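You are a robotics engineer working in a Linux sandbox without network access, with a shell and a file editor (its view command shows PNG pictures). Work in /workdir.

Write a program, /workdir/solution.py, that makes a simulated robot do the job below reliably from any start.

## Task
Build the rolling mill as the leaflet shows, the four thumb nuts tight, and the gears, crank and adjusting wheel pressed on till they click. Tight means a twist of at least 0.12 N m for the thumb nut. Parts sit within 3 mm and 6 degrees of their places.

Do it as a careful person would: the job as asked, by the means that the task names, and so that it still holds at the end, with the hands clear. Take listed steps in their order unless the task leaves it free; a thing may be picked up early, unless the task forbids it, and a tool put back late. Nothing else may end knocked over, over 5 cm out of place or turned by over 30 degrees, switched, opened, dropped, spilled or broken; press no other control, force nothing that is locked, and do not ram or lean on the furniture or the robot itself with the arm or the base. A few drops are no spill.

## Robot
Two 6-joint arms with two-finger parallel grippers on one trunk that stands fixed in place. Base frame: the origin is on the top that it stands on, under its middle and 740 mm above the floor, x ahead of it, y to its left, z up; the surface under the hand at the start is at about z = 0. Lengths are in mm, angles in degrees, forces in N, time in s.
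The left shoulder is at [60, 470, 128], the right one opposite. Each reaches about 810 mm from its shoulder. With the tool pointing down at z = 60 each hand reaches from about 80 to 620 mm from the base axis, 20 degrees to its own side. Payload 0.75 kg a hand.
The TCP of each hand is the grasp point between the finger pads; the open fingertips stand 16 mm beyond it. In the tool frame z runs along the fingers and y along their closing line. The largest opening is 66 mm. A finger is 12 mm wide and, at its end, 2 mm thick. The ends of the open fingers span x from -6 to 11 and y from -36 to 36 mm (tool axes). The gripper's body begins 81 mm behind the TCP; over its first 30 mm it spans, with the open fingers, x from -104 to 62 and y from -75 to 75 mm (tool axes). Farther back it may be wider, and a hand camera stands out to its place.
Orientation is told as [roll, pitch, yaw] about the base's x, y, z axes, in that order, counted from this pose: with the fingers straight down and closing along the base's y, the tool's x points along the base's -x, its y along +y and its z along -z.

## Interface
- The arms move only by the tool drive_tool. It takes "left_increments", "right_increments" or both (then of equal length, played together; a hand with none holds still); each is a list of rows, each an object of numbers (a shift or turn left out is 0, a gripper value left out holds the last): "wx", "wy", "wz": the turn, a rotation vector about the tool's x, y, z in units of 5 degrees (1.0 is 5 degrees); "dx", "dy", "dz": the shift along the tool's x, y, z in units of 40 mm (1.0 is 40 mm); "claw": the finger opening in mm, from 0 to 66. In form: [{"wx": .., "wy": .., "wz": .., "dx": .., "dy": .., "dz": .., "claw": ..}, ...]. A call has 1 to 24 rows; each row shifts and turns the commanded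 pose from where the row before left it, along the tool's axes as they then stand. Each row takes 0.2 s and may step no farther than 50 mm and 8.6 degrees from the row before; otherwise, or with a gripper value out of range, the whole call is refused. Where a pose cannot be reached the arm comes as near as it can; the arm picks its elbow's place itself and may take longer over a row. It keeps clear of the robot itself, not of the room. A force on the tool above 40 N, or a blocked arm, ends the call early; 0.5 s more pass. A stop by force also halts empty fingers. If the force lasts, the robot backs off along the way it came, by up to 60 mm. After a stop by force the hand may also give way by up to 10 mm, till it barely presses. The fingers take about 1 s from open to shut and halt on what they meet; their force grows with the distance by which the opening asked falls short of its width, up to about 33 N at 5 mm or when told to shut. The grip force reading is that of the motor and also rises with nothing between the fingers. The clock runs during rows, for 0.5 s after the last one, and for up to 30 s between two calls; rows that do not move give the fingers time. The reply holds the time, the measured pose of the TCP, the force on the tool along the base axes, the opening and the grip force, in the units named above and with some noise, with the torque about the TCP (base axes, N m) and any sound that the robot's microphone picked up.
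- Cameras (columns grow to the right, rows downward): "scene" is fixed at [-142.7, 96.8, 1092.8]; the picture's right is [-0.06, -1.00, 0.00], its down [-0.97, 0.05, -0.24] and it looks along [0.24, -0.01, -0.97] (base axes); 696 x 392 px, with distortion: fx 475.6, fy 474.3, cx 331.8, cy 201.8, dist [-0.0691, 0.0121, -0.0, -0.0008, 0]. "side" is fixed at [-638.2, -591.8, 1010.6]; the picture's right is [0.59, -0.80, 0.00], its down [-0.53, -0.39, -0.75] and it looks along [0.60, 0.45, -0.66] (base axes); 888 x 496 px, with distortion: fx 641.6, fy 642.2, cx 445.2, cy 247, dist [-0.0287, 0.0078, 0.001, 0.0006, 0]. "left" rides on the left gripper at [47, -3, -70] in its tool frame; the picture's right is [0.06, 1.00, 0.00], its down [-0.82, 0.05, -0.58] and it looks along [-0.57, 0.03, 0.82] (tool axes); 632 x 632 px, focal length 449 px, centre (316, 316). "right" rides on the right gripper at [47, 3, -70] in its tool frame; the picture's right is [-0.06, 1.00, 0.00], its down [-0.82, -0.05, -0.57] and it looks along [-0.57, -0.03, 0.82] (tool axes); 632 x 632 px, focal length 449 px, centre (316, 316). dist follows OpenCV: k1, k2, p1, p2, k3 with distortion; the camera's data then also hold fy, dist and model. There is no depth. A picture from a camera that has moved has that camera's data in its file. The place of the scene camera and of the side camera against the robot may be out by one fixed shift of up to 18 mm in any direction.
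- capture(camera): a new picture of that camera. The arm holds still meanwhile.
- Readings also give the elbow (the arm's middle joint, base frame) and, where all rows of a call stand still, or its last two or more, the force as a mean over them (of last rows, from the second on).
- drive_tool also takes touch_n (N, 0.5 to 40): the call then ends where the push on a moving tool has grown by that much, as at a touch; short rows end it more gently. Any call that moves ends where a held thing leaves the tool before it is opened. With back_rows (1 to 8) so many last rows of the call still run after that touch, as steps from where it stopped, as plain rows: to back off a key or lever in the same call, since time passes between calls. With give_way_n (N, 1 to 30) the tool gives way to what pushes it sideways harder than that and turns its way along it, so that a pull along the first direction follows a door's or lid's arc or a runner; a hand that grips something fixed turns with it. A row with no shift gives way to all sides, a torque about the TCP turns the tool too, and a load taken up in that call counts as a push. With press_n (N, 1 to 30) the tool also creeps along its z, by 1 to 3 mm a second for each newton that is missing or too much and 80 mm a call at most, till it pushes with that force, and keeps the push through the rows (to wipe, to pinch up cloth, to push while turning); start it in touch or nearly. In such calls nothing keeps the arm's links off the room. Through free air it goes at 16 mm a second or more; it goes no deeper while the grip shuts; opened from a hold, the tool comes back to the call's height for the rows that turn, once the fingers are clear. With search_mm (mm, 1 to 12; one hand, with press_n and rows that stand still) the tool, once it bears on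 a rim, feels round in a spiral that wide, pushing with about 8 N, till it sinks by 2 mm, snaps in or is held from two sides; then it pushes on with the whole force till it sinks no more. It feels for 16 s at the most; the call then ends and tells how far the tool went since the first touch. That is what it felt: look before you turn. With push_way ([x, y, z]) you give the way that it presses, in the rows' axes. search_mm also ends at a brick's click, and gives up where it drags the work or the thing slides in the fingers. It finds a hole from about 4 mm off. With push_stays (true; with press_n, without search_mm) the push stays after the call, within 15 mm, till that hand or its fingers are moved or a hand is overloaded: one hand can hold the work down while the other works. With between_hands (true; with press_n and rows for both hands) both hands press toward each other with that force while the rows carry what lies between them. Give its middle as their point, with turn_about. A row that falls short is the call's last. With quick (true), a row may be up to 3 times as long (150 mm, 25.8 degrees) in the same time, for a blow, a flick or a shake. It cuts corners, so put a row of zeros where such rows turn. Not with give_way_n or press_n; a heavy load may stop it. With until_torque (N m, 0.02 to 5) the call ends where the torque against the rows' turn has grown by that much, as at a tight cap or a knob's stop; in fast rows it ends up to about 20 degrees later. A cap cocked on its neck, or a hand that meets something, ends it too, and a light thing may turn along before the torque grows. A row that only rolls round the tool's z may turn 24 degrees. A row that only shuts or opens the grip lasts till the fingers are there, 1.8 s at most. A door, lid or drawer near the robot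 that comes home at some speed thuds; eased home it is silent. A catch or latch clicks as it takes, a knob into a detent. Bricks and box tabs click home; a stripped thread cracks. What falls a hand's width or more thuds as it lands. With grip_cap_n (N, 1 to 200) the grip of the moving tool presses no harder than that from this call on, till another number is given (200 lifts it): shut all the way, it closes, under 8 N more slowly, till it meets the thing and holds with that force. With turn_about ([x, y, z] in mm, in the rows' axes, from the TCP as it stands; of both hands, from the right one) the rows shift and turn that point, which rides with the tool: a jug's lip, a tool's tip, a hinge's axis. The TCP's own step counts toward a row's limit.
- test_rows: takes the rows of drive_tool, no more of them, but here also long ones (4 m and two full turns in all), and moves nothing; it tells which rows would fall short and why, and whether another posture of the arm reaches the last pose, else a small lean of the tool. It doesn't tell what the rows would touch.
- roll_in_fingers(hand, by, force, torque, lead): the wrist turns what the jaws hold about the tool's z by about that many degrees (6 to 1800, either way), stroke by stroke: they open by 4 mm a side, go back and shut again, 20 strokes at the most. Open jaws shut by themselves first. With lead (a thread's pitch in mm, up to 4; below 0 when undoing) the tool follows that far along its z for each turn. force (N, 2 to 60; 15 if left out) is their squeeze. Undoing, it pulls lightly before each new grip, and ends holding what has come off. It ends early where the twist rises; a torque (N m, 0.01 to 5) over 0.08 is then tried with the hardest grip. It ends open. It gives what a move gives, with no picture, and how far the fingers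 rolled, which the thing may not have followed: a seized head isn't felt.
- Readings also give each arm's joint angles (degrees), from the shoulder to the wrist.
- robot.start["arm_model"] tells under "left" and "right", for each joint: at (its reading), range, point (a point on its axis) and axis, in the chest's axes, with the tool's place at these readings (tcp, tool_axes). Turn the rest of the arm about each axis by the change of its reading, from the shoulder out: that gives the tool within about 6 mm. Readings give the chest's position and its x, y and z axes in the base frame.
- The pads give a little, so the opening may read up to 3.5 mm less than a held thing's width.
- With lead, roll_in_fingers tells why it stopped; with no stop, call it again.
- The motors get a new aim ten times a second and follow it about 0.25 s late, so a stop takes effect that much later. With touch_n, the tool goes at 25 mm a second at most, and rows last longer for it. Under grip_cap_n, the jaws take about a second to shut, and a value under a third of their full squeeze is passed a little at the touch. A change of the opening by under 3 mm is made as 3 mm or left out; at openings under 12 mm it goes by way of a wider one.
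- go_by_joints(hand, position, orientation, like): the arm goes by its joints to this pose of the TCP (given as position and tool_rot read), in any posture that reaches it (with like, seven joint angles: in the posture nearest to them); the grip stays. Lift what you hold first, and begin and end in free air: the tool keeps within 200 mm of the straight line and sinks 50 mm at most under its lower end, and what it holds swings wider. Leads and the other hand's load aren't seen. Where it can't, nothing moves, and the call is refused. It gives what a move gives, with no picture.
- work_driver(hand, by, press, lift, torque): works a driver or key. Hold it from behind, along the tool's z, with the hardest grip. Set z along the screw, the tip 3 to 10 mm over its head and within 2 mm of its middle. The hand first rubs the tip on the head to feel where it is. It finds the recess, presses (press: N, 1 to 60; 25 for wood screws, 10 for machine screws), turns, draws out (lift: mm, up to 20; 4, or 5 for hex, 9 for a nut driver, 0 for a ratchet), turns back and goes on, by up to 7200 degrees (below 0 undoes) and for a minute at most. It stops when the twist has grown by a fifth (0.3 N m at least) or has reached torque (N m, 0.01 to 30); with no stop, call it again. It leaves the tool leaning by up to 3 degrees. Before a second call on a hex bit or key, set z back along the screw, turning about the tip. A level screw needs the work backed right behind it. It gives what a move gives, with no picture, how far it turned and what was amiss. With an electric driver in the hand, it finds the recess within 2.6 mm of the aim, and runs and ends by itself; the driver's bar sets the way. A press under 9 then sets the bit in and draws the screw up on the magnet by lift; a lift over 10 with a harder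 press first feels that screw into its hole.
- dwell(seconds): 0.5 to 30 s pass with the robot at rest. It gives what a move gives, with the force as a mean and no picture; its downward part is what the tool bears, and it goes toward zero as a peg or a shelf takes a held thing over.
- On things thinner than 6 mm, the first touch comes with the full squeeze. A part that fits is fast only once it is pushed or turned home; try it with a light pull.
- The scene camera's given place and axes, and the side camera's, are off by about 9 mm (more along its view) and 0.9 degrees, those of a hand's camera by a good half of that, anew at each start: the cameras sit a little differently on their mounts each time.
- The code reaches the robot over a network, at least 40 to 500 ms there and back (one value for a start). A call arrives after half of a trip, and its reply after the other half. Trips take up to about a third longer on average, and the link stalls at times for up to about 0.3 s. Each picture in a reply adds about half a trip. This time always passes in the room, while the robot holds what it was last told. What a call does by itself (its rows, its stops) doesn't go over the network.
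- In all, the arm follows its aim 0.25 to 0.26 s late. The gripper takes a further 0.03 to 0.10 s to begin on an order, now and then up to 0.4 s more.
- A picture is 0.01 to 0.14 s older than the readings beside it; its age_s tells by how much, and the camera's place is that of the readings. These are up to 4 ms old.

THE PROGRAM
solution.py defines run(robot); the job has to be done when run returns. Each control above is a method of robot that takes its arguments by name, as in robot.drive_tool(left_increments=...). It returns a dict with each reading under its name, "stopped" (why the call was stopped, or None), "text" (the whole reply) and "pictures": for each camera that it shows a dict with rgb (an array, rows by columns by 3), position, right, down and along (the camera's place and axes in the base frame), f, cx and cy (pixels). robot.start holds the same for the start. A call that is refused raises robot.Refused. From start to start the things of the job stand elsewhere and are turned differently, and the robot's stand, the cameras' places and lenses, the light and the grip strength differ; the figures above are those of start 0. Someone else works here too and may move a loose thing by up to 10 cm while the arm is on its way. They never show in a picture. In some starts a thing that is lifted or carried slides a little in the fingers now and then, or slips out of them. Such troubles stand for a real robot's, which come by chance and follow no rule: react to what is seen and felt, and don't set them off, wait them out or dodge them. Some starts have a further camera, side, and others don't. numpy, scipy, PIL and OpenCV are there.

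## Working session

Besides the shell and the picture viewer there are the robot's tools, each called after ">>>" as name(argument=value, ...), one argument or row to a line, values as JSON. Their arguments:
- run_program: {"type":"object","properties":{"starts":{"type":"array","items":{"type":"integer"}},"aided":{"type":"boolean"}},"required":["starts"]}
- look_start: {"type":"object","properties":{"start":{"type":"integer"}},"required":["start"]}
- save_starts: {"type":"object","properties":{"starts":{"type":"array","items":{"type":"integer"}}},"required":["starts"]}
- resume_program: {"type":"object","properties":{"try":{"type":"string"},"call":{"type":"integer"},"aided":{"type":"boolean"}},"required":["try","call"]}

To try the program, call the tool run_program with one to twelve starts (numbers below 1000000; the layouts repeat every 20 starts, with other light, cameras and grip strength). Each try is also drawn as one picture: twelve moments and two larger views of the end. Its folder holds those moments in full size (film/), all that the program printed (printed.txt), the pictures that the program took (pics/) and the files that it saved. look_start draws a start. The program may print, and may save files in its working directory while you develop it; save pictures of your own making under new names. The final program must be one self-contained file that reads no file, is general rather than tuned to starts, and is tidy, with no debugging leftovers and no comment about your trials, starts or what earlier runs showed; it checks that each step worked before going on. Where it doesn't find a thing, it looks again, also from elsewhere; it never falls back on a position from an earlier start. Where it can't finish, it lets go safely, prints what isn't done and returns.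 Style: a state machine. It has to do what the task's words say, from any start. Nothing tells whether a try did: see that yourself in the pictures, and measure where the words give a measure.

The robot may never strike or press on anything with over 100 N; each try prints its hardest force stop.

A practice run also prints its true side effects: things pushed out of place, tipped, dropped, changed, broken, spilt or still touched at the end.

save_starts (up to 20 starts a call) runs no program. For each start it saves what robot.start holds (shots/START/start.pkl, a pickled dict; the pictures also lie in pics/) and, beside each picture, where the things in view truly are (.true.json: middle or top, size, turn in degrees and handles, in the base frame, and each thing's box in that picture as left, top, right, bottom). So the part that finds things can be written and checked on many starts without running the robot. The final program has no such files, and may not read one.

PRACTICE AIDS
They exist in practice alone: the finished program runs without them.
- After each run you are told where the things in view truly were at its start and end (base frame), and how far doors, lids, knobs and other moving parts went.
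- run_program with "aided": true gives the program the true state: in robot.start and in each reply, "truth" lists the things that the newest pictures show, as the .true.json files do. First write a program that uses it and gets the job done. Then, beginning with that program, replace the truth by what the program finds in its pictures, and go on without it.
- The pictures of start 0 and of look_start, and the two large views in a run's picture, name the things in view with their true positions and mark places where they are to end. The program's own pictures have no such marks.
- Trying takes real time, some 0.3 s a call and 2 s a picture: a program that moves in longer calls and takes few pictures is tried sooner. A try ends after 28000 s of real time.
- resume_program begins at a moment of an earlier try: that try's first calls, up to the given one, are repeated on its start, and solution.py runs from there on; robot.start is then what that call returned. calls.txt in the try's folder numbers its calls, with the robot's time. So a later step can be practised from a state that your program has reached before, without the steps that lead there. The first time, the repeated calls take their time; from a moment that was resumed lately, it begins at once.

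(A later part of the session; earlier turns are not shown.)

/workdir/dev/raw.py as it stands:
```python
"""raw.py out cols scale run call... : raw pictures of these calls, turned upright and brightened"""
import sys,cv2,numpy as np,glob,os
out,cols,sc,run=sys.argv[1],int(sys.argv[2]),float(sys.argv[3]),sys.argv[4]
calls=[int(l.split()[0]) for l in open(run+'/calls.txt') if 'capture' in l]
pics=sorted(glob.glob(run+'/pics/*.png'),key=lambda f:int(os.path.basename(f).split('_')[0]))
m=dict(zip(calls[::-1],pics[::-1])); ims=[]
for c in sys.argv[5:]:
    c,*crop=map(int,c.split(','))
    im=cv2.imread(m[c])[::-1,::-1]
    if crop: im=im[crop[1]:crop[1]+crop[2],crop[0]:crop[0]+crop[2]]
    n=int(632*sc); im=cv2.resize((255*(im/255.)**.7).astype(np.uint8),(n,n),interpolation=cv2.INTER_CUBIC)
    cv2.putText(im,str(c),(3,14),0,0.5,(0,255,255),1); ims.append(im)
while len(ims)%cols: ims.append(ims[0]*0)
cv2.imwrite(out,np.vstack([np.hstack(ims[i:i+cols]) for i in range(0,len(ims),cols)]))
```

```bash
cd /workdir; awk -F'[][]' '$2+0>=750 && $2+0<900' runs/035_start87/log.txt | grep -vE "sight . (bottom|spacer|pressure|plain|grooved)" | cut -c1-190 | sed 's/dq \[[^]]*\]//' | head -120
```

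```text
[ 750 2197]    creep l 1 off [ 0.6  0.2  0.3 -0.3  0.3 -0. ]
[ 751 2198]    sight l thumb nut True 0.77  713 [-0.19  0.24  0.29  0.36  0.18 -0.19] alt 0.77
[ 755 2201]    creep l 4 off [-0.2  0.2 -2.5  0.1 -0.2  0.1]
[ 755 2201] == grasp thumb nut 
[ 756 2205]    grip 0 -> 19.2 33.2 
[ 758 2211]    sight l thumb nut True 0.55  641 [ 0.69 -0.37 -2.57  0.1   0.3   0.02] alt 0.55
[ 758 2211] == carry thumb nut inhand [ 0.9  -0.04  2.46 -0.06 -0.31 -0.03]
[ 759 2217]    travel l [160.54  84.57 201.63] off [ 0.89  0.78 -0.35 -0.16  0.15  0.02] q [ 75.   7.  86.   3.  85. 146.]
[ 759 2217] == align thumb nut inhand [ 0.9  -0.04  2.46 -0.06 -0.31 -0.03]
[ 760 2219]    sight l thumb nut True 0.52  640 [-0.1   0.19 -0.38  0.4  -0.15 -0.02] alt 0.53
[ 760 2219]    sight l frame True 0.77  627 [-0.25 -0.18 -0.08  0.11  0.2  -0.06] alt 0.77
[ 760 2219]    sight l thumb nut True 0.75  740 [-0.59  0.17  0.47  0.02 -0.08 -0.02] 
[ 760 2219]    sight l yoke True 0.63  870 [-0.53 -0.05 -0.67 -0.05  0.13 -0.1 ] 
[ 763 2223]    creep l 3 off [-0.2 -0.5 -0.   0.   0.2 -0.1]
[ 764 2225]    sight l thumb nut True 0.50  645 [-0.02  0.04 -0.14  0.2   0.26  0.  ] alt 0.50
[ 764 2225]    sight l frame True 0.82  544 [ 0.12 -0.37  0.29  0.   -0.02  0.06] alt 0.82
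[ 764 2225]    sight l thumb nut True 0.75  867 [-0.12  0.23  0.23  0.05 -0.18 -0.  ] 
[ 764 2225]    sight l yoke True 0.70  720 [-0.4  -0.17 -0.33 -0.01  0.19 -0.24] 
[ 768 2231]    creep l 4 off [-0.6  0.4 -0.2 -0.2  0.2  0.2]
[ 768 2231] == insert thumb nut inhand [ 0.85 -0.01  2.85  0.4  -0.69 -0.01] off seat [-0.55  0.42  9.21 -0.16  0.15  0.25]
[ 769 2235]      feed lag [ 0.3 -0.3  0.2 -0.1 -0.2  0.1]  F [2.1, -4.3, 4.0]
[ 770 2243]      feed lag [ 0.3 -0.3  2.6 -0.1 -0.2  0.1]  F [1.7, -2.0, 5.9]
[ 771 2248]      feed lag [ 0.4 -0.3  5.  -0.  -0.6  0. ]  F [1.3, -0.3, 10.4]
[ 772 2253]      feed lag [ 0.5 -0.2  7.4 -0.  -1.   0. ]  F [-0.1, 0.9, 12.9]
[ 773 2255]    sight l thumb nut True 0.66  639 [-0.77  0.5   4.57  2.82  8.01  0.37] STRAYED (narrow 0.54)
[ 773 2255]    sight l frame True 0.75  612 [ 0.15  0.05  0.29  0.04 -0.02  0.11] alt 0.76
[ 773 2255]    sight l thumb nut True 0.73  902 [-0.21  0.22 -0.    0.04 -0.26 -0.  ] 
[ 773 2255]    sight l yoke True 0.70  685 [-0.37 -0.06 -0.38 -0.01  0.19 -0.11] 
[ 773 2255] SETBACK insert thumb nut Setback('the thumb nut is held up on its way in')
[ 773 2255] == recover thumb nut inhand [ 2.19 -0.43 -1.72 -1.16 -9.04 -0.37]
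[ 774 2265] == carry thumb nut inhand [ 2.19 -0.43 -1.72 -1.16 -9.04 -0.37]
[ 776 2274]   <drive_tool> stopped in row 3 (left hand): the held thing left the tool; the commanded pose is now the measured one
[ 776 2274] SETBACK carry thumb nut Setback('the left arm was stopped: stopped in row 3 (left hand): the held thing left the tool; the commanded pose is now the measured one')
[ 776 2274] == recover thumb nut inhand [ 2.19 -0.43 -1.72 -1.16 -9.04 -0.37]
[ 776 2274]   forget thumb nut [159.93  82.08 189.55]
[ 777 2275]    grip 32 -> 32.0 0.1 
[ 778 2276] == search thumb nut inhand [ 2.19 -0.43 -1.72 -1.16 -9.04 -0.37]
[ 780 2279]    travel l [167.18  76.89 197.36] off [ 1.97 -1.33  1.28  0.47  0.75  0.36] q [ 68.  22.  69.  16. 107.  35.]
[ 781 2280]    sight l frame True 0.70  935 [-1.54 -0.05  1.05 -0.02  0.18 -0.11] 
[ 781 2281]    sight l thumb nut True 0.75  639 [-0.64 -0.16  0.34 -0.03 -0.05 -0.01] 
[ 781 2281]    sight l yoke True 0.52  581 [ 0.27 -0.24 -0.58 -0.02 -0.03  0.11] 
[ 781 2284]   examine thumb nut at [159.  80. 155.] tilt 6 head -118
[ 782 2289]    travel l [197.54 101.55 251.89] off [ 2.52  1.43 -0.06 -0.36  0.83 -0.25] q [ 65.   6.  78.  10.  94. -84.]
[ 783 2290]    sight l frame True 0.70 1052 [-0.05 -0.55  0.2  -0.08  0.05 -0.  ] 
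[ 783 2290]    sight l thumb nut True 0.77  340 [-0.51 -0.02 -0.21  0.   -0.01 -0.02] 
[ 783 2290]    sight l yoke True 0.66  939 [-0.51  0.15  0.3   0.03  0.01  0.04] 
[ 784 2297]    travel l [148.52 122.57 251.89] off [-1.29 -0.18 -0.26 -0.06 -0.32 -0.24] q [75. -5. 92.  3. 84.  0.]
[ 785 2298]    sight l frame True 0.65 1274 [ 0.36  0.41  0.09 -0.01 -0.02 -0.04] 
[ 785 2298]    sight l thumb nut True 0.77  199 [-0.14 -0.55 -0.43  0.03 -0.04 -0.02] 
[ 785 2298]    sight l yoke True 0.64 1182 [-0.11  0.09 -0.01  0.07 -0.03  0.02] 
[ 786 2304]    travel l [115.53  80.65 251.89] off [-0.97  0.94 -0.55 -0.29 -0.15  0.34] q [85.  6. 78. -6. 94. 84.]
[ 787 2305]    sight l frame True 0.71 1375 [-0.52  0.18  0.38  0.03  0.01  0.02] 
[ 787 2305]    sight l thumb nut True 0.63  500 [ 0.12 -0.25  0.09  0.07  0.04  0.  ] 
[ 787 2306]    sight l yoke True 0.66 1231 [ 0.12  0.19 -0.42  0.07  0.05  0.03] 
[ 787 2313]    hyp m546 0.67/612 0.82/417 0.78/427 0.79/424 at [159.  81. 152.] tilt 1 head 16
[ 787 2313]    hyp m-105 0.33/527 0.28/322 0.30/326 0.40/373 at [161.  78. 141.] tilt 87 head 178
[ 787 2313]    hyp m-112 0.34/564 0.45/475 0.26/450 0.35/353 at [161.  77. 147.] tilt 97 head -4
[ 787 2313]   EXAMINED thumb nut admitted
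[ 787 2313] == choose thumb nut inhand [ 2.16 -0.44 -1.78 -1.16 -9.04 -0.38] off seat [ -6.65 -41.68  98.21  15.73   8.8  -70.24]
[ 787 2315]   PICK thumb nut normal w 21 lean 0 cam -0.00 risk 0 awk 5 
[ 787 2315] == reach thumb nut 
[ 788 2323]    travel l [157.07  78.39 234.73] off [-2.53 -0.43 -1.32 -0.32 -0.56 -0.35] q [ 76.   9.  78.   3.  92. -57.]
[ 789 2325]    sight l thumb nut True 0.65  551 [0.93 0.6  0.03 0.33 0.03 0.05] alt 0.69
[ 790 2326]    grip 30 -> 29.9 0.0 
[ 792 2328]    creep l 1 off [ 1.4  0.8  0.1 -0.   0.  -0.1]
[ 793 2329]    sight l thumb nut True 0.79  705 [ 0.01 -0.06 -0.74 -0.1   0.08 -0.  ] alt 0.79
[ 797 2333]    creep l 4 off [ 0.6 -0.2 -0.  -0.1 -0.2 -0. ]
[ 797 2333] == grasp thumb nut 
[ 798 2337]    grip 0 -> 19.7 33.2 
[ 799 2342]   <drive_tool> stopped in row 3 (left hand): the held thing left the tool; the commanded pose is now the measured one
[ 799 2342] SETBACK grasp thumb nut Setback('the left arm was stopped: stopped in row 3 (left hand): the held thing left the tool; the commanded pose is now the measured one')
[ 799 2342] == recover thumb nut inhand [0. 0. 0. 0. 0. 0.]
[ 799 2342]   forget thumb nut [161.03  80.94 176.79]
[ 800 2343]    grip 32 -> 32.0 0.0 
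[ 801 2344] == search thumb nut inhand [0. 0. 0. 0. 0. 0.]
[ 803 2345]    travel l [157.2   72.89 197.36] off [ 1.32  0.79  0.68 -0.39  0.32 -0.08] q [ 81.  22.  68. -10. 107. -36.]
[ 804 2347]    sight l frame True 0.74  803 [-0.61  0.69  0.29  0.01 -0.01  0.02] 
[ 804 2347]    sight l crank True 0.81  177 [ 0.67  1.36 -0.08  0.04 -0.06  0.04] alt 0.81
[ 804 2347]    sight l gear True 0.73  416 [ 0.06  1.8   0.97  0.12 -0.15  0.08] alt 0.72
[ 804 2347]    sight l yoke True 0.55 1385 [-0.51  0.11  0.05  0.06  0.12  0.13] 
[ 804 2351]   examine thumb nut at [166.  67.  63.] tilt 98 head -139
[ 805 2354]    travel l [205.43  87.89 161.93] off [-3.66  2.67  0.69  0.   -0.99 -0.3 ] q [ 64.  11.  90.  12.  78. -86.]
[ 806 2355]    sight l frame True 0.63 1169 [ 0.03 -0.78 -0.24  0.11 -0.16 -0.01] 
[ 806 2355]    sight l thumb nut True 0.78  115 [-0.39 -1.33  0.01 -0.03  0.01 -0.09] alt 0.78
[ 806 2355]    sight l thumb nut True 0.72  377 [ 0.19  0.3  -0.23  0.09  0.01  0.02] 
[ 806 2355]    sight l yoke True 0.66  963 [ 0.08 -0.16 -0.08  0.06 -0.03  0.08] 
[ 807 2363]    travel l [156.19 108.39 161.93] off [ 1.86  2.31 -0.85 -0.58 -0.28  0.24] q [ 74.  -1. 105.   2.  67.   0.]
[ 808 2364]    sight l frame True 0.68 1653 [ 0.08  0.2   0.31 -0.2  -0.13 -0.11] 
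[ 808 2364]    sight l yoke True 0.58 1249 [-0.25 -0.26  0.03  0.16  0.09 -0.02] 
[ 809 2371]    travel l [102.57  66.18 195.93] off [-1.17 -0.22 -0.26 -0.36 -0.09 -0.04] q [87.  9. 85. -5. 85. 88.]
[ 810 2372]    sight l frame True 0.70 1701 [-0.33  0.41 -0.3   0.48 -0.27  0.08] 
[ 810 2372]    sight l thumb nut True 0.74  583 [-0.1   0.39  0.68  0.15  0.06 -0.  ] 
[ 810 2372]    sight l yoke True 0.64  631 [-0.02  0.27  0.2  -0.01  0.04 -0.14] 
[ 810 2381]    hyp m566 0.70/550 0.79/375 0.77/652 0.74/475 at [159.  81. 151.] tilt 0 head 56
[ 810 2381]    hyp m22 0.29/551 0.54/221 0.43/656 0.42/448 at [157.  83. 148.] tilt 89 head 21
[ 810 2381]    hyp m-95 0.33/521 0.32/410 0.33/624 0.41/578 at [156.  80. 154.] tilt 76 head -80
[ 810 2381]   EXAMINED thumb nut admitted
[ 810 2381] == choose thumb nut inhand [0. 0. 0. 0. 0. 0.]
[ 810 2383]   PICK thumb nut normal w 21 lean 0 cam -0.00 risk 0 awk 17 
[ 810 2383] == reach thumb nut 
[ 811 2390]    travel l [161.66  82.7  233.87] off [ 1.2   1.08  0.83 -0.07  0.37  0.2 ] q [ 75.   8.  79.   3.  92. 116.]
[ 812 2392]    sight l thumb nut True 0.76  534 [ 0.22  0.2  -0.1   1.06 -1.16 -0.07] alt 0.76
[ 813 2393]    grip 30 -> 29.9 0.1 
[ 815 2395]    creep l 1 off [ 1.3  0.   0.2 -0.2  0.4 -0. ]
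[ 816 2397]    sight l thumb nut True 0.68  702 [ 0.11  0.17  0.39  0.1  -0.11  0.01] alt 0.68
[ 820 2400]    creep l 4 off [-0.2 -0.8  0.8 -0.3 -0.2 -0. ]
[ 820 2400] == grasp thumb nut 
[ 821 2404]    grip 0 -> 19.0 32.8 
[ 823 2412]    sight l thumb nut True 0.56  626 [ 0.54 -0.32 -2.58 -0.88 -6.49  0.19] alt 0.56
[ 823 2412] == carry thumb nut inhand [ 1.9  -0.39  2.36 -0.8  -6.5  -0.29]
[ 824 2415]    travel l [160.32  86.07 201.26] off [ 0.32  1.23 -3.41 -0.19  0.59  0.67] q [ 73.   3.  91.   6.  79. 143.]
[ 824 2415] == align thumb nut inhand [ 1.9  -0.39  2.36 -0.8  -6.5  -0.29]
[ 825 2417]    sight l thumb nut True 0.55  628 [ 0.21 -0.21  0.38 -0.32 -0.22 -0.  ] alt 0.54
[ 825 2417]    sight l frame True 0.79  670 [ 0.34 -0.13 -0.2  -0.01  0.22  0.12] alt 0.80
[ 825 2417]    sight l thumb nut True 0.75  689 [-0.68 -0.18  0.61 -0.06  0.06 -0.04] 
[ 825 2417]    sight l yoke True 0.69 1087 [-0.2   0.03 -0.36  0.05 -0.19 -0.25] 
[ 829 2423]    creep l 4 off [-1.3 -0.  -0.  -0.2  0.1  0.1]
[ 830 2424]    sight l thumb nut True 0.60  625 [ 0.01 -0.01  0.08 -0.09 -0.04 -0.  ] alt 0.61
[ 830 2424]    sight l frame True 0.78  687 [ 0.13 -0.23  0.4   0.01 -0.02  0.09] alt 0.78
[ 830 2424]    sight l thumb nut True 0.74  844 [-0.21  0.2   0.42 -0.01 -0.07 -0.01] 
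```

```bash
cd /workdir; awk -F'[][]' '$2+0>=830 && $2+0<935' runs/035_start87/log.txt | grep -E "==|SETB|creep|feed|bear|STRAY" | cut -c1-190 | sed 's/dq \[[^]]*\]//' | head -60; python3 dev/raw.py /tmp/a.png 4 0.62 runs/035_start87 758,220,350,200 764,220,350,200 773,220,350,200 823,220,350,200 830,220,350,200 837,220,350,200 852,220,350,200 866,220,350,200
```

```text
[ 830 2425]    sight l spacer bearing True 0.59  131 [ 0.02 -0.01 -0.03 -0.   -0.04  0.03] 
[ 834 2437]    creep l 4 off [-0.1  0.2  1.7  0.   0.1  0.1]
[ 834 2437] == insert thumb nut inhand [ 1.79 -0.4   1.98 -0.47 -6.84 -0.27] off seat [-0.11  0.21 11.1   0.04  0.11  0.08]
[ 835 2441]      feed lag [-0.1  0.2  3.1 -0.   0.3  0.2]  F [0.1, 0.4, 10.9]
[ 836 2448]      feed lag [-0.2  0.2  5.6 -0.   0.5  0.2]  F [-0.8, 1.1, 12.9]
[ 837 2450]    sight l thumb nut True 0.56  645 [ 0.72 -0.12  1.97 -1.05 -7.32  0.07] STRAYED (narrow 0.46)
[ 837 2450]    sight l spacer bearing True 0.58  135 [-0.06 -0.1  -0.13 -0.01 -0.01  0.05] 
[ 837 2450] SETBACK insert thumb nut Setback('the thumb nut is held up on its way in')
[ 837 2450] == recover thumb nut inhand [  3.57  -0.62   0.1   -1.36 -14.18  -0.35]
[ 838 2457] == carry thumb nut inhand [  3.57  -0.62   0.1   -1.36 -14.18  -0.35]
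[ 840 2460] == align thumb nut inhand [  3.57  -0.62   0.1   -1.36 -14.18  -0.35]
[ 841 2461]    sight l spacer bearing True 0.54  106 [ 0.21  0.1  -0.03  0.   -0.05 -0.04] 
[ 844 2465]    creep l 3 off [-0.1 -0.5 -0.6  0.1 -0.1  0.1]
[ 845 2467]    sight l spacer bearing True 0.64  120 [ 0.07 -0.06 -0.06 -0.01  0.01 -0.01] 
[ 849 2485]    creep l 4 off [ 0.1 -0.2  3.4 -0.1  0.6 -0.1]
[ 849 2485] == insert thumb nut inhand [  4.02  -0.25   0.48   0.55 -16.43  -0.4 ] off seat [ 0.09 -0.24 12.84 -0.11  0.55 -0.08]
[ 850 2490]      feed lag [ 0.1 -0.2  3.8 -0.2  0.5 -0. ]  F [-0.6, 5.0, 9.6]
[ 851 2495]      feed lag [ 0.1 -0.3  6.3 -0.3  0.5 -0. ]  F [0.7, 5.6, 14.5]
[ 852 2498]    sight l spacer bearing True 0.63  105 [ 0.04  0.05 -0.08 -0.   -0.01 -0.02] 
[ 852 2498]    sight l spacer bearing True 0.77  101 [-0.23 -0.28 -0.15 -0.02 -0.01  0.  ] 
[ 852 2498] SETBACK insert thumb nut Setback('the thumb nut is held up on its way in')
[ 852 2498] == recover thumb nut inhand [  4.15  -0.55   0.41   0.3  -18.1   -0.55]
[ 853 2505] == carry thumb nut inhand [  4.15  -0.55   0.41   0.3  -18.1   -0.55]
[ 855 2508] == align thumb nut inhand [  4.15  -0.55   0.41   0.3  -18.1   -0.55]
[ 859 2514]    creep l 3 off [ 0.2 -0.3  0.1  0.2  0.1  0.1]
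[ 860 2516]    sight l spacer bearing True 0.71  104 [-0.36 -0.18 -0.21  0.01  0.    0.01] 
[ 864 2534]    creep l 4 off [ 0.2 -0.5  3.5 -0.2  0.3 -0.3]
[ 864 2534] == insert thumb nut inhand [  4.29  -0.83   0.56   0.33 -20.22  -1.67] off seat [ 0.23 -0.48 12.93 -0.24  0.35 -0.27]
[ 865 2540]      feed lag [ 0.2 -0.6  3.8 -0.3  0.5 -0.1]  F [-0.1, 5.4, 14.2]
[ 866 2543]    sight l spacer bearing True 0.77  105 [-0.16 -0.41 -0.11 -0.04 -0.01 -0.  ] 
[ 866 2543] SETBACK insert thumb nut Setback('the thumb nut is held up on its way in')
[ 866 2543] == recover thumb nut inhand [  4.11  -0.9    0.85   0.21 -21.95  -1.75]
[ 867 2552] == put_down thumb nut inhand [  4.11  -0.9    0.85   0.21 -21.95  -1.75]
[ 871 2558]    creep l 2 off [-1.5  0.6  0.5  0.1  0.4  0.1]
[ 872 2560]      feed lag [ 0.1 -0.4 -0.4  0.   0.3  0. ]  F [0.3, -0.7, 1.7]
[ 873 2561]      feed lag [ 0.2 -0.7 -0.  -0.   0.2  0. ]  F [-0.6, -0.7, 0.9]
[ 874 2565]      feed lag [ 0.5 -0.   0.6  0.2  0.  -0.1]  F [1.3, 2.2, 6.9]
[ 875 2573]      feed lag [ 0.5 -0.1  5.7  0.1  0.6 -0. ]  F [1.8, 2.6, 13.5]
[ 876 2581]    bear 0 F [-1.2  0.4  2.2] [  0.24  -0.18  12.81   1.56  -0.75 -29.67]
[ 878 2585] == search thumb nut 
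[ 882 2601]    sight l spacer bearing True 0.79  267 [ 0.16 -0.02 -0.01 -0.01 -0.05  0.  ] 
[ 882 2601]    sight l spacer bearing True 0.77  166 [-0.12 -0.09 -0.    0.01 -0.01 -0.01] 
[ 882 2601]    sight l bottom bearing True 0.73  164 [-0.04 -0.05  0.06 -0.01 -0.01 -0.05] 
[ 882 2601]    sight l bottom bearing True 0.70  131 [-0.   -0.2   0.06 -0.01 -0.01 -0.  ] 
[ 884 2608]    sight l spacer bearing True 0.76  324 [ 0.12  0.1   0.27 -0.01  0.02  0.04] 
[ 884 2608]    sight l spacer bearing True 0.78  114 [-0.09 -0.15 -0.04 -0.03  0.02 -0.04] 
[ 884 2608]    sight l bottom bearing True 0.69  240 [ 0.11  0.32  0.04 -0.01 -0.04  0.02] 
[ 886 2617]    sight l spacer bearing True 0.71  217 [ 0.34 -0.04  0.03 -0.01 -0.03 -0.03] 
[ 886 2617]    sight l spacer bearing True 0.78  169 [ 0.12 -0.02  0.05  0.01 -0.01 -0.01] 
[ 886 2617]    sight l bottom bearing True 0.69  201 [ 0.28 -0.18 -0.04  0.02 -0.06  0.03] 
[ 886 2617]    sight l bottom bearing True 0.72  131 [ 0.27  0.04  0.12  0.   -0.03  0.  ] 
[ 886 2624] == choose thumb nut  off seat [  0.01   0.21   7.93   1.18  -1.44 -29.42]
[ 886 2626] == reach thumb nut 
[ 891 2641]    creep l 1 off [ 0.4  0.4 -0.5 -0.4 -0.1 -0.1]
[ 896 2646]    creep l 4 off [-0.9 -0.5 -0.   0.1 -0.2 -0. ]
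[ 896 2646] == grasp thumb nut 
[ 899 2657] == carry thumb nut inhand [ 1.29 -0.16  2.37 -0.32 -0.98 -0.12]
[ 900 2664] == align thumb nut inhand [ 1.29 -0.16  2.37 -0.32 -0.98 -0.12]
[ 901 2666]    sight l spacer bearing True 0.60  131 [ 0.05  0.02 -0.06 -0.01 -0.05  0.02] 
[ 904 2671]    creep l 3 off [ 1.5 -1.3 -0.2 -0.1 -0.2  0.1]
```

View /tmp/a.png

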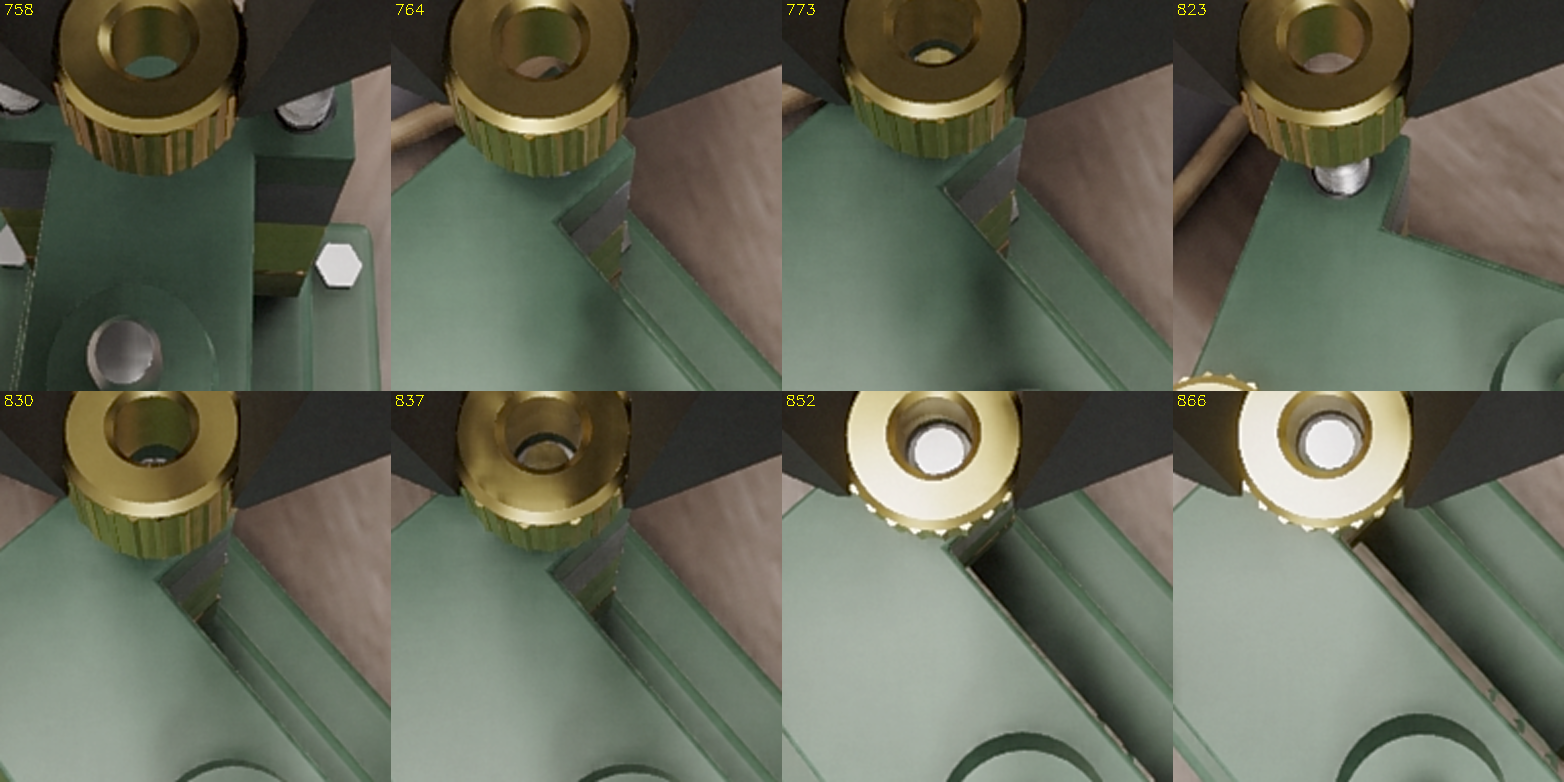

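```bash
cd /workdir; s(){ awk -F'[][]' -v a=$2 -v b=$3 '$2+0>=a && $2+0<=b' runs/035_start$1/log.txt | grep -vE "sight . (bottom|spacer|plain|grooved|yoke)" | grep -E "$4" | cut -c1-${5:-170} | sed 's/dq \[[^]]*\]//; s/  */ /g'; echo; }; s 82 855 878 "==|SETB|creep|feed|thumb"; s 87 411 424 "==|SETB|creep|feed|pressure"; s 87 430 460 "==|SETB|feed|bear"; grep -n "SETBACK" runs/035_start96/log.txt | cut -c1-100; python3 dev/inserts.py 03[05] nut | grep -o "screw p-*[0-9]* z[0-9.]*" | sed 's/.* z//' | sort -n | tr '\n' ' '
```

```text
[ 856 2410] creep r 1 off [ 0.7 0.7 1.7 -0.1 0.1 -0.1]
[ 857 2412] sight r thumb nut True 0.71 718 [-0.72 -0.09 -1.25 0.03 -0.02 0.16] alt 0.71
[ 861 2415] creep r 4 off [-0. 0. -1. -0.1 -0.2 0.1]
[ 861 2415] == grasp thumb nut 
[ 864 2420] sight r thumb nut True 0.58 634 [-2.12 -2.13 3.16 -5.12 5.82 -0.06] alt 0.59
[ 864 2420] == carry thumb nut inhand [-0.76 0.12 -2.84 0.49 -7.73 0.09]
[ 865 2425] == align thumb nut inhand [-0.76 0.12 -2.84 0.49 -7.73 0.09]
[ 866 2427] sight r thumb nut True 0.46 639 [ 0.38 0.23 0.73 0.47 0.21 -0.07] alt 0.48
[ 866 2427] sight r thumb nut True 0.68 694 [ 0.45 0.21 0.2 -0.04 0.06 -0.02] 
[ 869 2430] creep r 3 off [-0.6 -0.5 -0.8 -0.2 -0.1 0.1]
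[ 870 2431] sight r thumb nut True 0.49 634 [ 0.07 0.01 0.15 -0.14 -0.02 0. ] alt 0.53
[ 870 2432] sight r thumb nut True 0.59 221 [ 0.19 -0.04 -0.24 0. 0.09 0. ] 
[ 874 2443] creep r 4 off [-0.7 -0. 2.2 0. 0.1 0.1]
[ 874 2443] == insert thumb nut inhand [-0.5 0.23 -3.44 0.86 -7.65 0.19] off seat [-0.7 -0.04 11.55 0.05 0.05 0.14]
[ 875 2448] feed lag [-0.7 0.1 3.4 0.5 0.2 0.2] F [-2.1, 0.2, 11.8]
[ 876 2453] feed lag [-0.8 0.7 5.4 0.6 0.2 0.2] F [-1.5, -0.3, 13.0]
[ 877 2455] sight r thumb nut True 0.45 633 [-0.17 -0.07 0.37 -1.24 1.26 0.01] alt 0.53
[ 877 2456] SETBACK insert thumb nut Setback('the thumb nut is held up on its way in')
[ 877 2456] == recover thumb nut inhand [-0.13 0.22 -3.72 0.89 -9.4 0.16]
[ 878 2462] == carry thumb nut inhand [-0.13 0.22 -3.72 0.89 -9.4 0.16]

[ 411 1121] creep l 4 off [-0.2 -0.5 -1.8 -0. -0.1 -0.2]
[ 411 1121] == insert pressure block inhand [-0.09 -0.02 -2.01 0.31 -0.36 0.03] off seat [-0.22 -0.51 41.62 -0.02 -0.11 -0.25]
[ 412 1123] feed lag [-1.1 0.6 -0.6 0.1 0.2 -0.2] F [0.2, 2.0, -1.5]
[ 413 1126] feed lag [-0.5 0.4 1.6 -0. 0.1 -0.1] F [-0.4, -1.0, 0.6]
[ 414 1129] feed lag [-0.2 0.4 -0.3 -0. 0.1 -0. ] F [-0.1, -0.2, 0.4]
[ 415 1136] feed lag [-0.2 0.4 1.2 -0.1 -0.1 0.1] F [-0.8, 0.4, 0.7]
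[ 416 1143] feed lag [-0.2 0.1 5.4 -0.1 0.1 0. ] F [-1.2, 0.7, 11.3]
[ 417 1148] feed lag [-0.1 0.1 8.1 -0.2 -0.2 0.1] F [-1.5, 2.9, 13.7]
[ 418 1151] sight l pressure block True 0.64 675 [ 0.01 0.04 -0.05 0.07 0.1 0.16] alt 0.65
[ 418 1151] SETBACK insert pressure block Setback('the pressure block is held up on its way in')
[ 418 1151] == recover pressure block inhand [-0.09 0. -1.97 0.41 -0.28 -0.13]
[ 419 1164] == carry pressure block inhand [-0.09 0. -1.97 0.41 -0.28 -0.13]
[ 421 1167] == align pressure block inhand [-0.09 0. -1.97 0.41 -0.28 -0.13]
[ 422 1168] sight l pressure block True 0.75 948 [-0.32 0.04 0.12 -0. 0.86 -0.13] alt 0.75
[ 422 1169] sight l pressure block True 0.75 729 [ 0.1 -0.03 -0. 0.01 -0.05 0.04] 

[ 430 1182] == insert pressure block inhand [-0.08 0.11 -2.13 1.49 -0.18 0. ] off seat [-0.29 -0.42 43.96 0.06 0.23 -0.02]
[ 431 1184] feed lag [-0.5 0.1 0.2 -0.1 0.3 -0.1] F [0.3, -0.6, 2.1]
[ 432 1190] feed lag [-1.1 0.2 -0.6 -0.3 0.4 -0.2] F [-0.4, 1.5, 0.3]
[ 433 1197] feed lag [-1.2 0.2 -0.1 -0.3 0.4 -0.2] F [-1.2, 1.7, 1.2]
[ 434 1204] feed lag [-1.2 0.2 -0.2 -0.3 0.2 -0.1] F [-1.2, 0.2, 0.2]
[ 435 1211] feed lag [-1.3 0.1 4. -0.3 0.1 -0.2] F [-0.9, 1.3, 11.5]
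[ 436 1217] feed lag [-1.2 0.2 8. -0.4 -0.2 -0.2] F [-2.2, 5.3, 15.3]
[ 437 1221] SETBACK insert pressure block Setback('the pressure block is held up on its way in')
[ 437 1221] == recover pressure block inhand [-0.15 0.17 -1.97 1.59 0.23 -0.22]
[ 438 1234] == carry pressure block inhand [-0.15 0.17 -1.97 1.59 0.23 -0.22]
[ 440 1237] == align pressure block inhand [-0.15 0.17 -1.97 1.59 0.23 -0.22]
[ 449 1253] == insert pressure block inhand [-0.16 0.23 -2.02 1.76 0.05 -0.16] off seat [-0.1 0.1 43.19 0.08 0.27 -0.04]
[ 450 1256] feed lag [-0.6 0.5 0.2 -0. 0.3 -0.2] F [-1.7, -4.6, 3.9]
[ 451 1260] feed lag [-0.5 0.4 2.6 -0.1 -0. -0.2] F [-1.1, -1.0, 8.4]
[ 452 1266] feed lag [-0.8 0.3 -0.1 -0.1 -0.1 -0.1] F [-2.2, 1.8, 1.0]
[ 453 1272] feed lag [-1.2 0.4 0.3 -0.2 -0.2 -0.1] F [-0.8, 0.6, 1.8]
[ 454 1279] feed lag [-0.8 0.4 3.9 -0.2 -0.3 -0.1] F [-2.2, 0.8, 10.4]
[ 455 1284] feed lag [-0.9 0.6 0.5 -0.2 -0.3 -0.1] F [-1.4, 0.6, 5.7]
[ 456 1289] feed lag [-0.9 0.3 2.9 -0.3 -0.3 -0.1] F [-2.5, 2.8, 8.8]
[ 457 1294] feed lag [-0.8 0.3 5.4 -0.3 -0.3 -0.1] F [-1.7, 1.7, 11.9]
[ 458 1299] feed lag [-0.7 0.3 7.8 -0.3 -0.6 -0.1] F [-1.0, 4.3, 14.5]
[ 459 1302] == release pressure block inhand [-0.17 0.25 -2.28 1.8 0.89 -0.37] off seat [-0.14 0.59 6.32 0.53 -0.64 0.21]
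[ 460 1311] bear 0 F [-2.2 1.8 7.3] [-1.15 0.99 6.21 0.55 -0.57 0.17]

253:[ 216  743] SETBACK carry spacer bearing Setback('the left arm was stopped: stopped in row 4 (le
437:[ 335  985] SETBACK insert pressure block Setback('the pressure block is held up on its way in')
864:[ 618 1921] SETBACK reach thumb nut Setback('the thumb nut is not where it was')
886:[ 635 1941] SETBACK grasp thumb nut Setback('the right arm was stopped: stopped in row 3 (right 
1027:[ 703 2091] SETBACK align thumb nut Setback('the left arm was stopped: stopped in row 2 (left h
2129:[1190 3655] SETBACK wriggle gear Setback('the gear sticks on its shaft')
2330:[1267 3945] SETBACK grasp crank Setback('the right arm was stopped: stopped in row 3 (right han
6.6 6.6 6.7 6.7 6.7 6.7 6.8 6.8 6.8 6.9 7.0 7.0 7.0 7.0 7.0 7.0 7.1 7.1 7.1 7.1 7.1 7.1 7.1 7.2 7.2 7.2 7.2 7.2 7.2 7.2 7.2 7.2 7.3 7.3 7.3 7.3 7.3 7.3 7.3 7.3 7.3 7.3 7.3 7.4 7.4 7.4 7.5 7.5 7.5 7.5 7.5 7.5 7.5 7.6 7.6 7.6 7.6 7.6 7.6 7.7 7.7 7.7 7.7 7.7 7.7 7.7 7.8 7.8 7.9 8.0 8.0 8.0 8.1 8.1 8.5 8.5 8.9 9.4 9.8 
```

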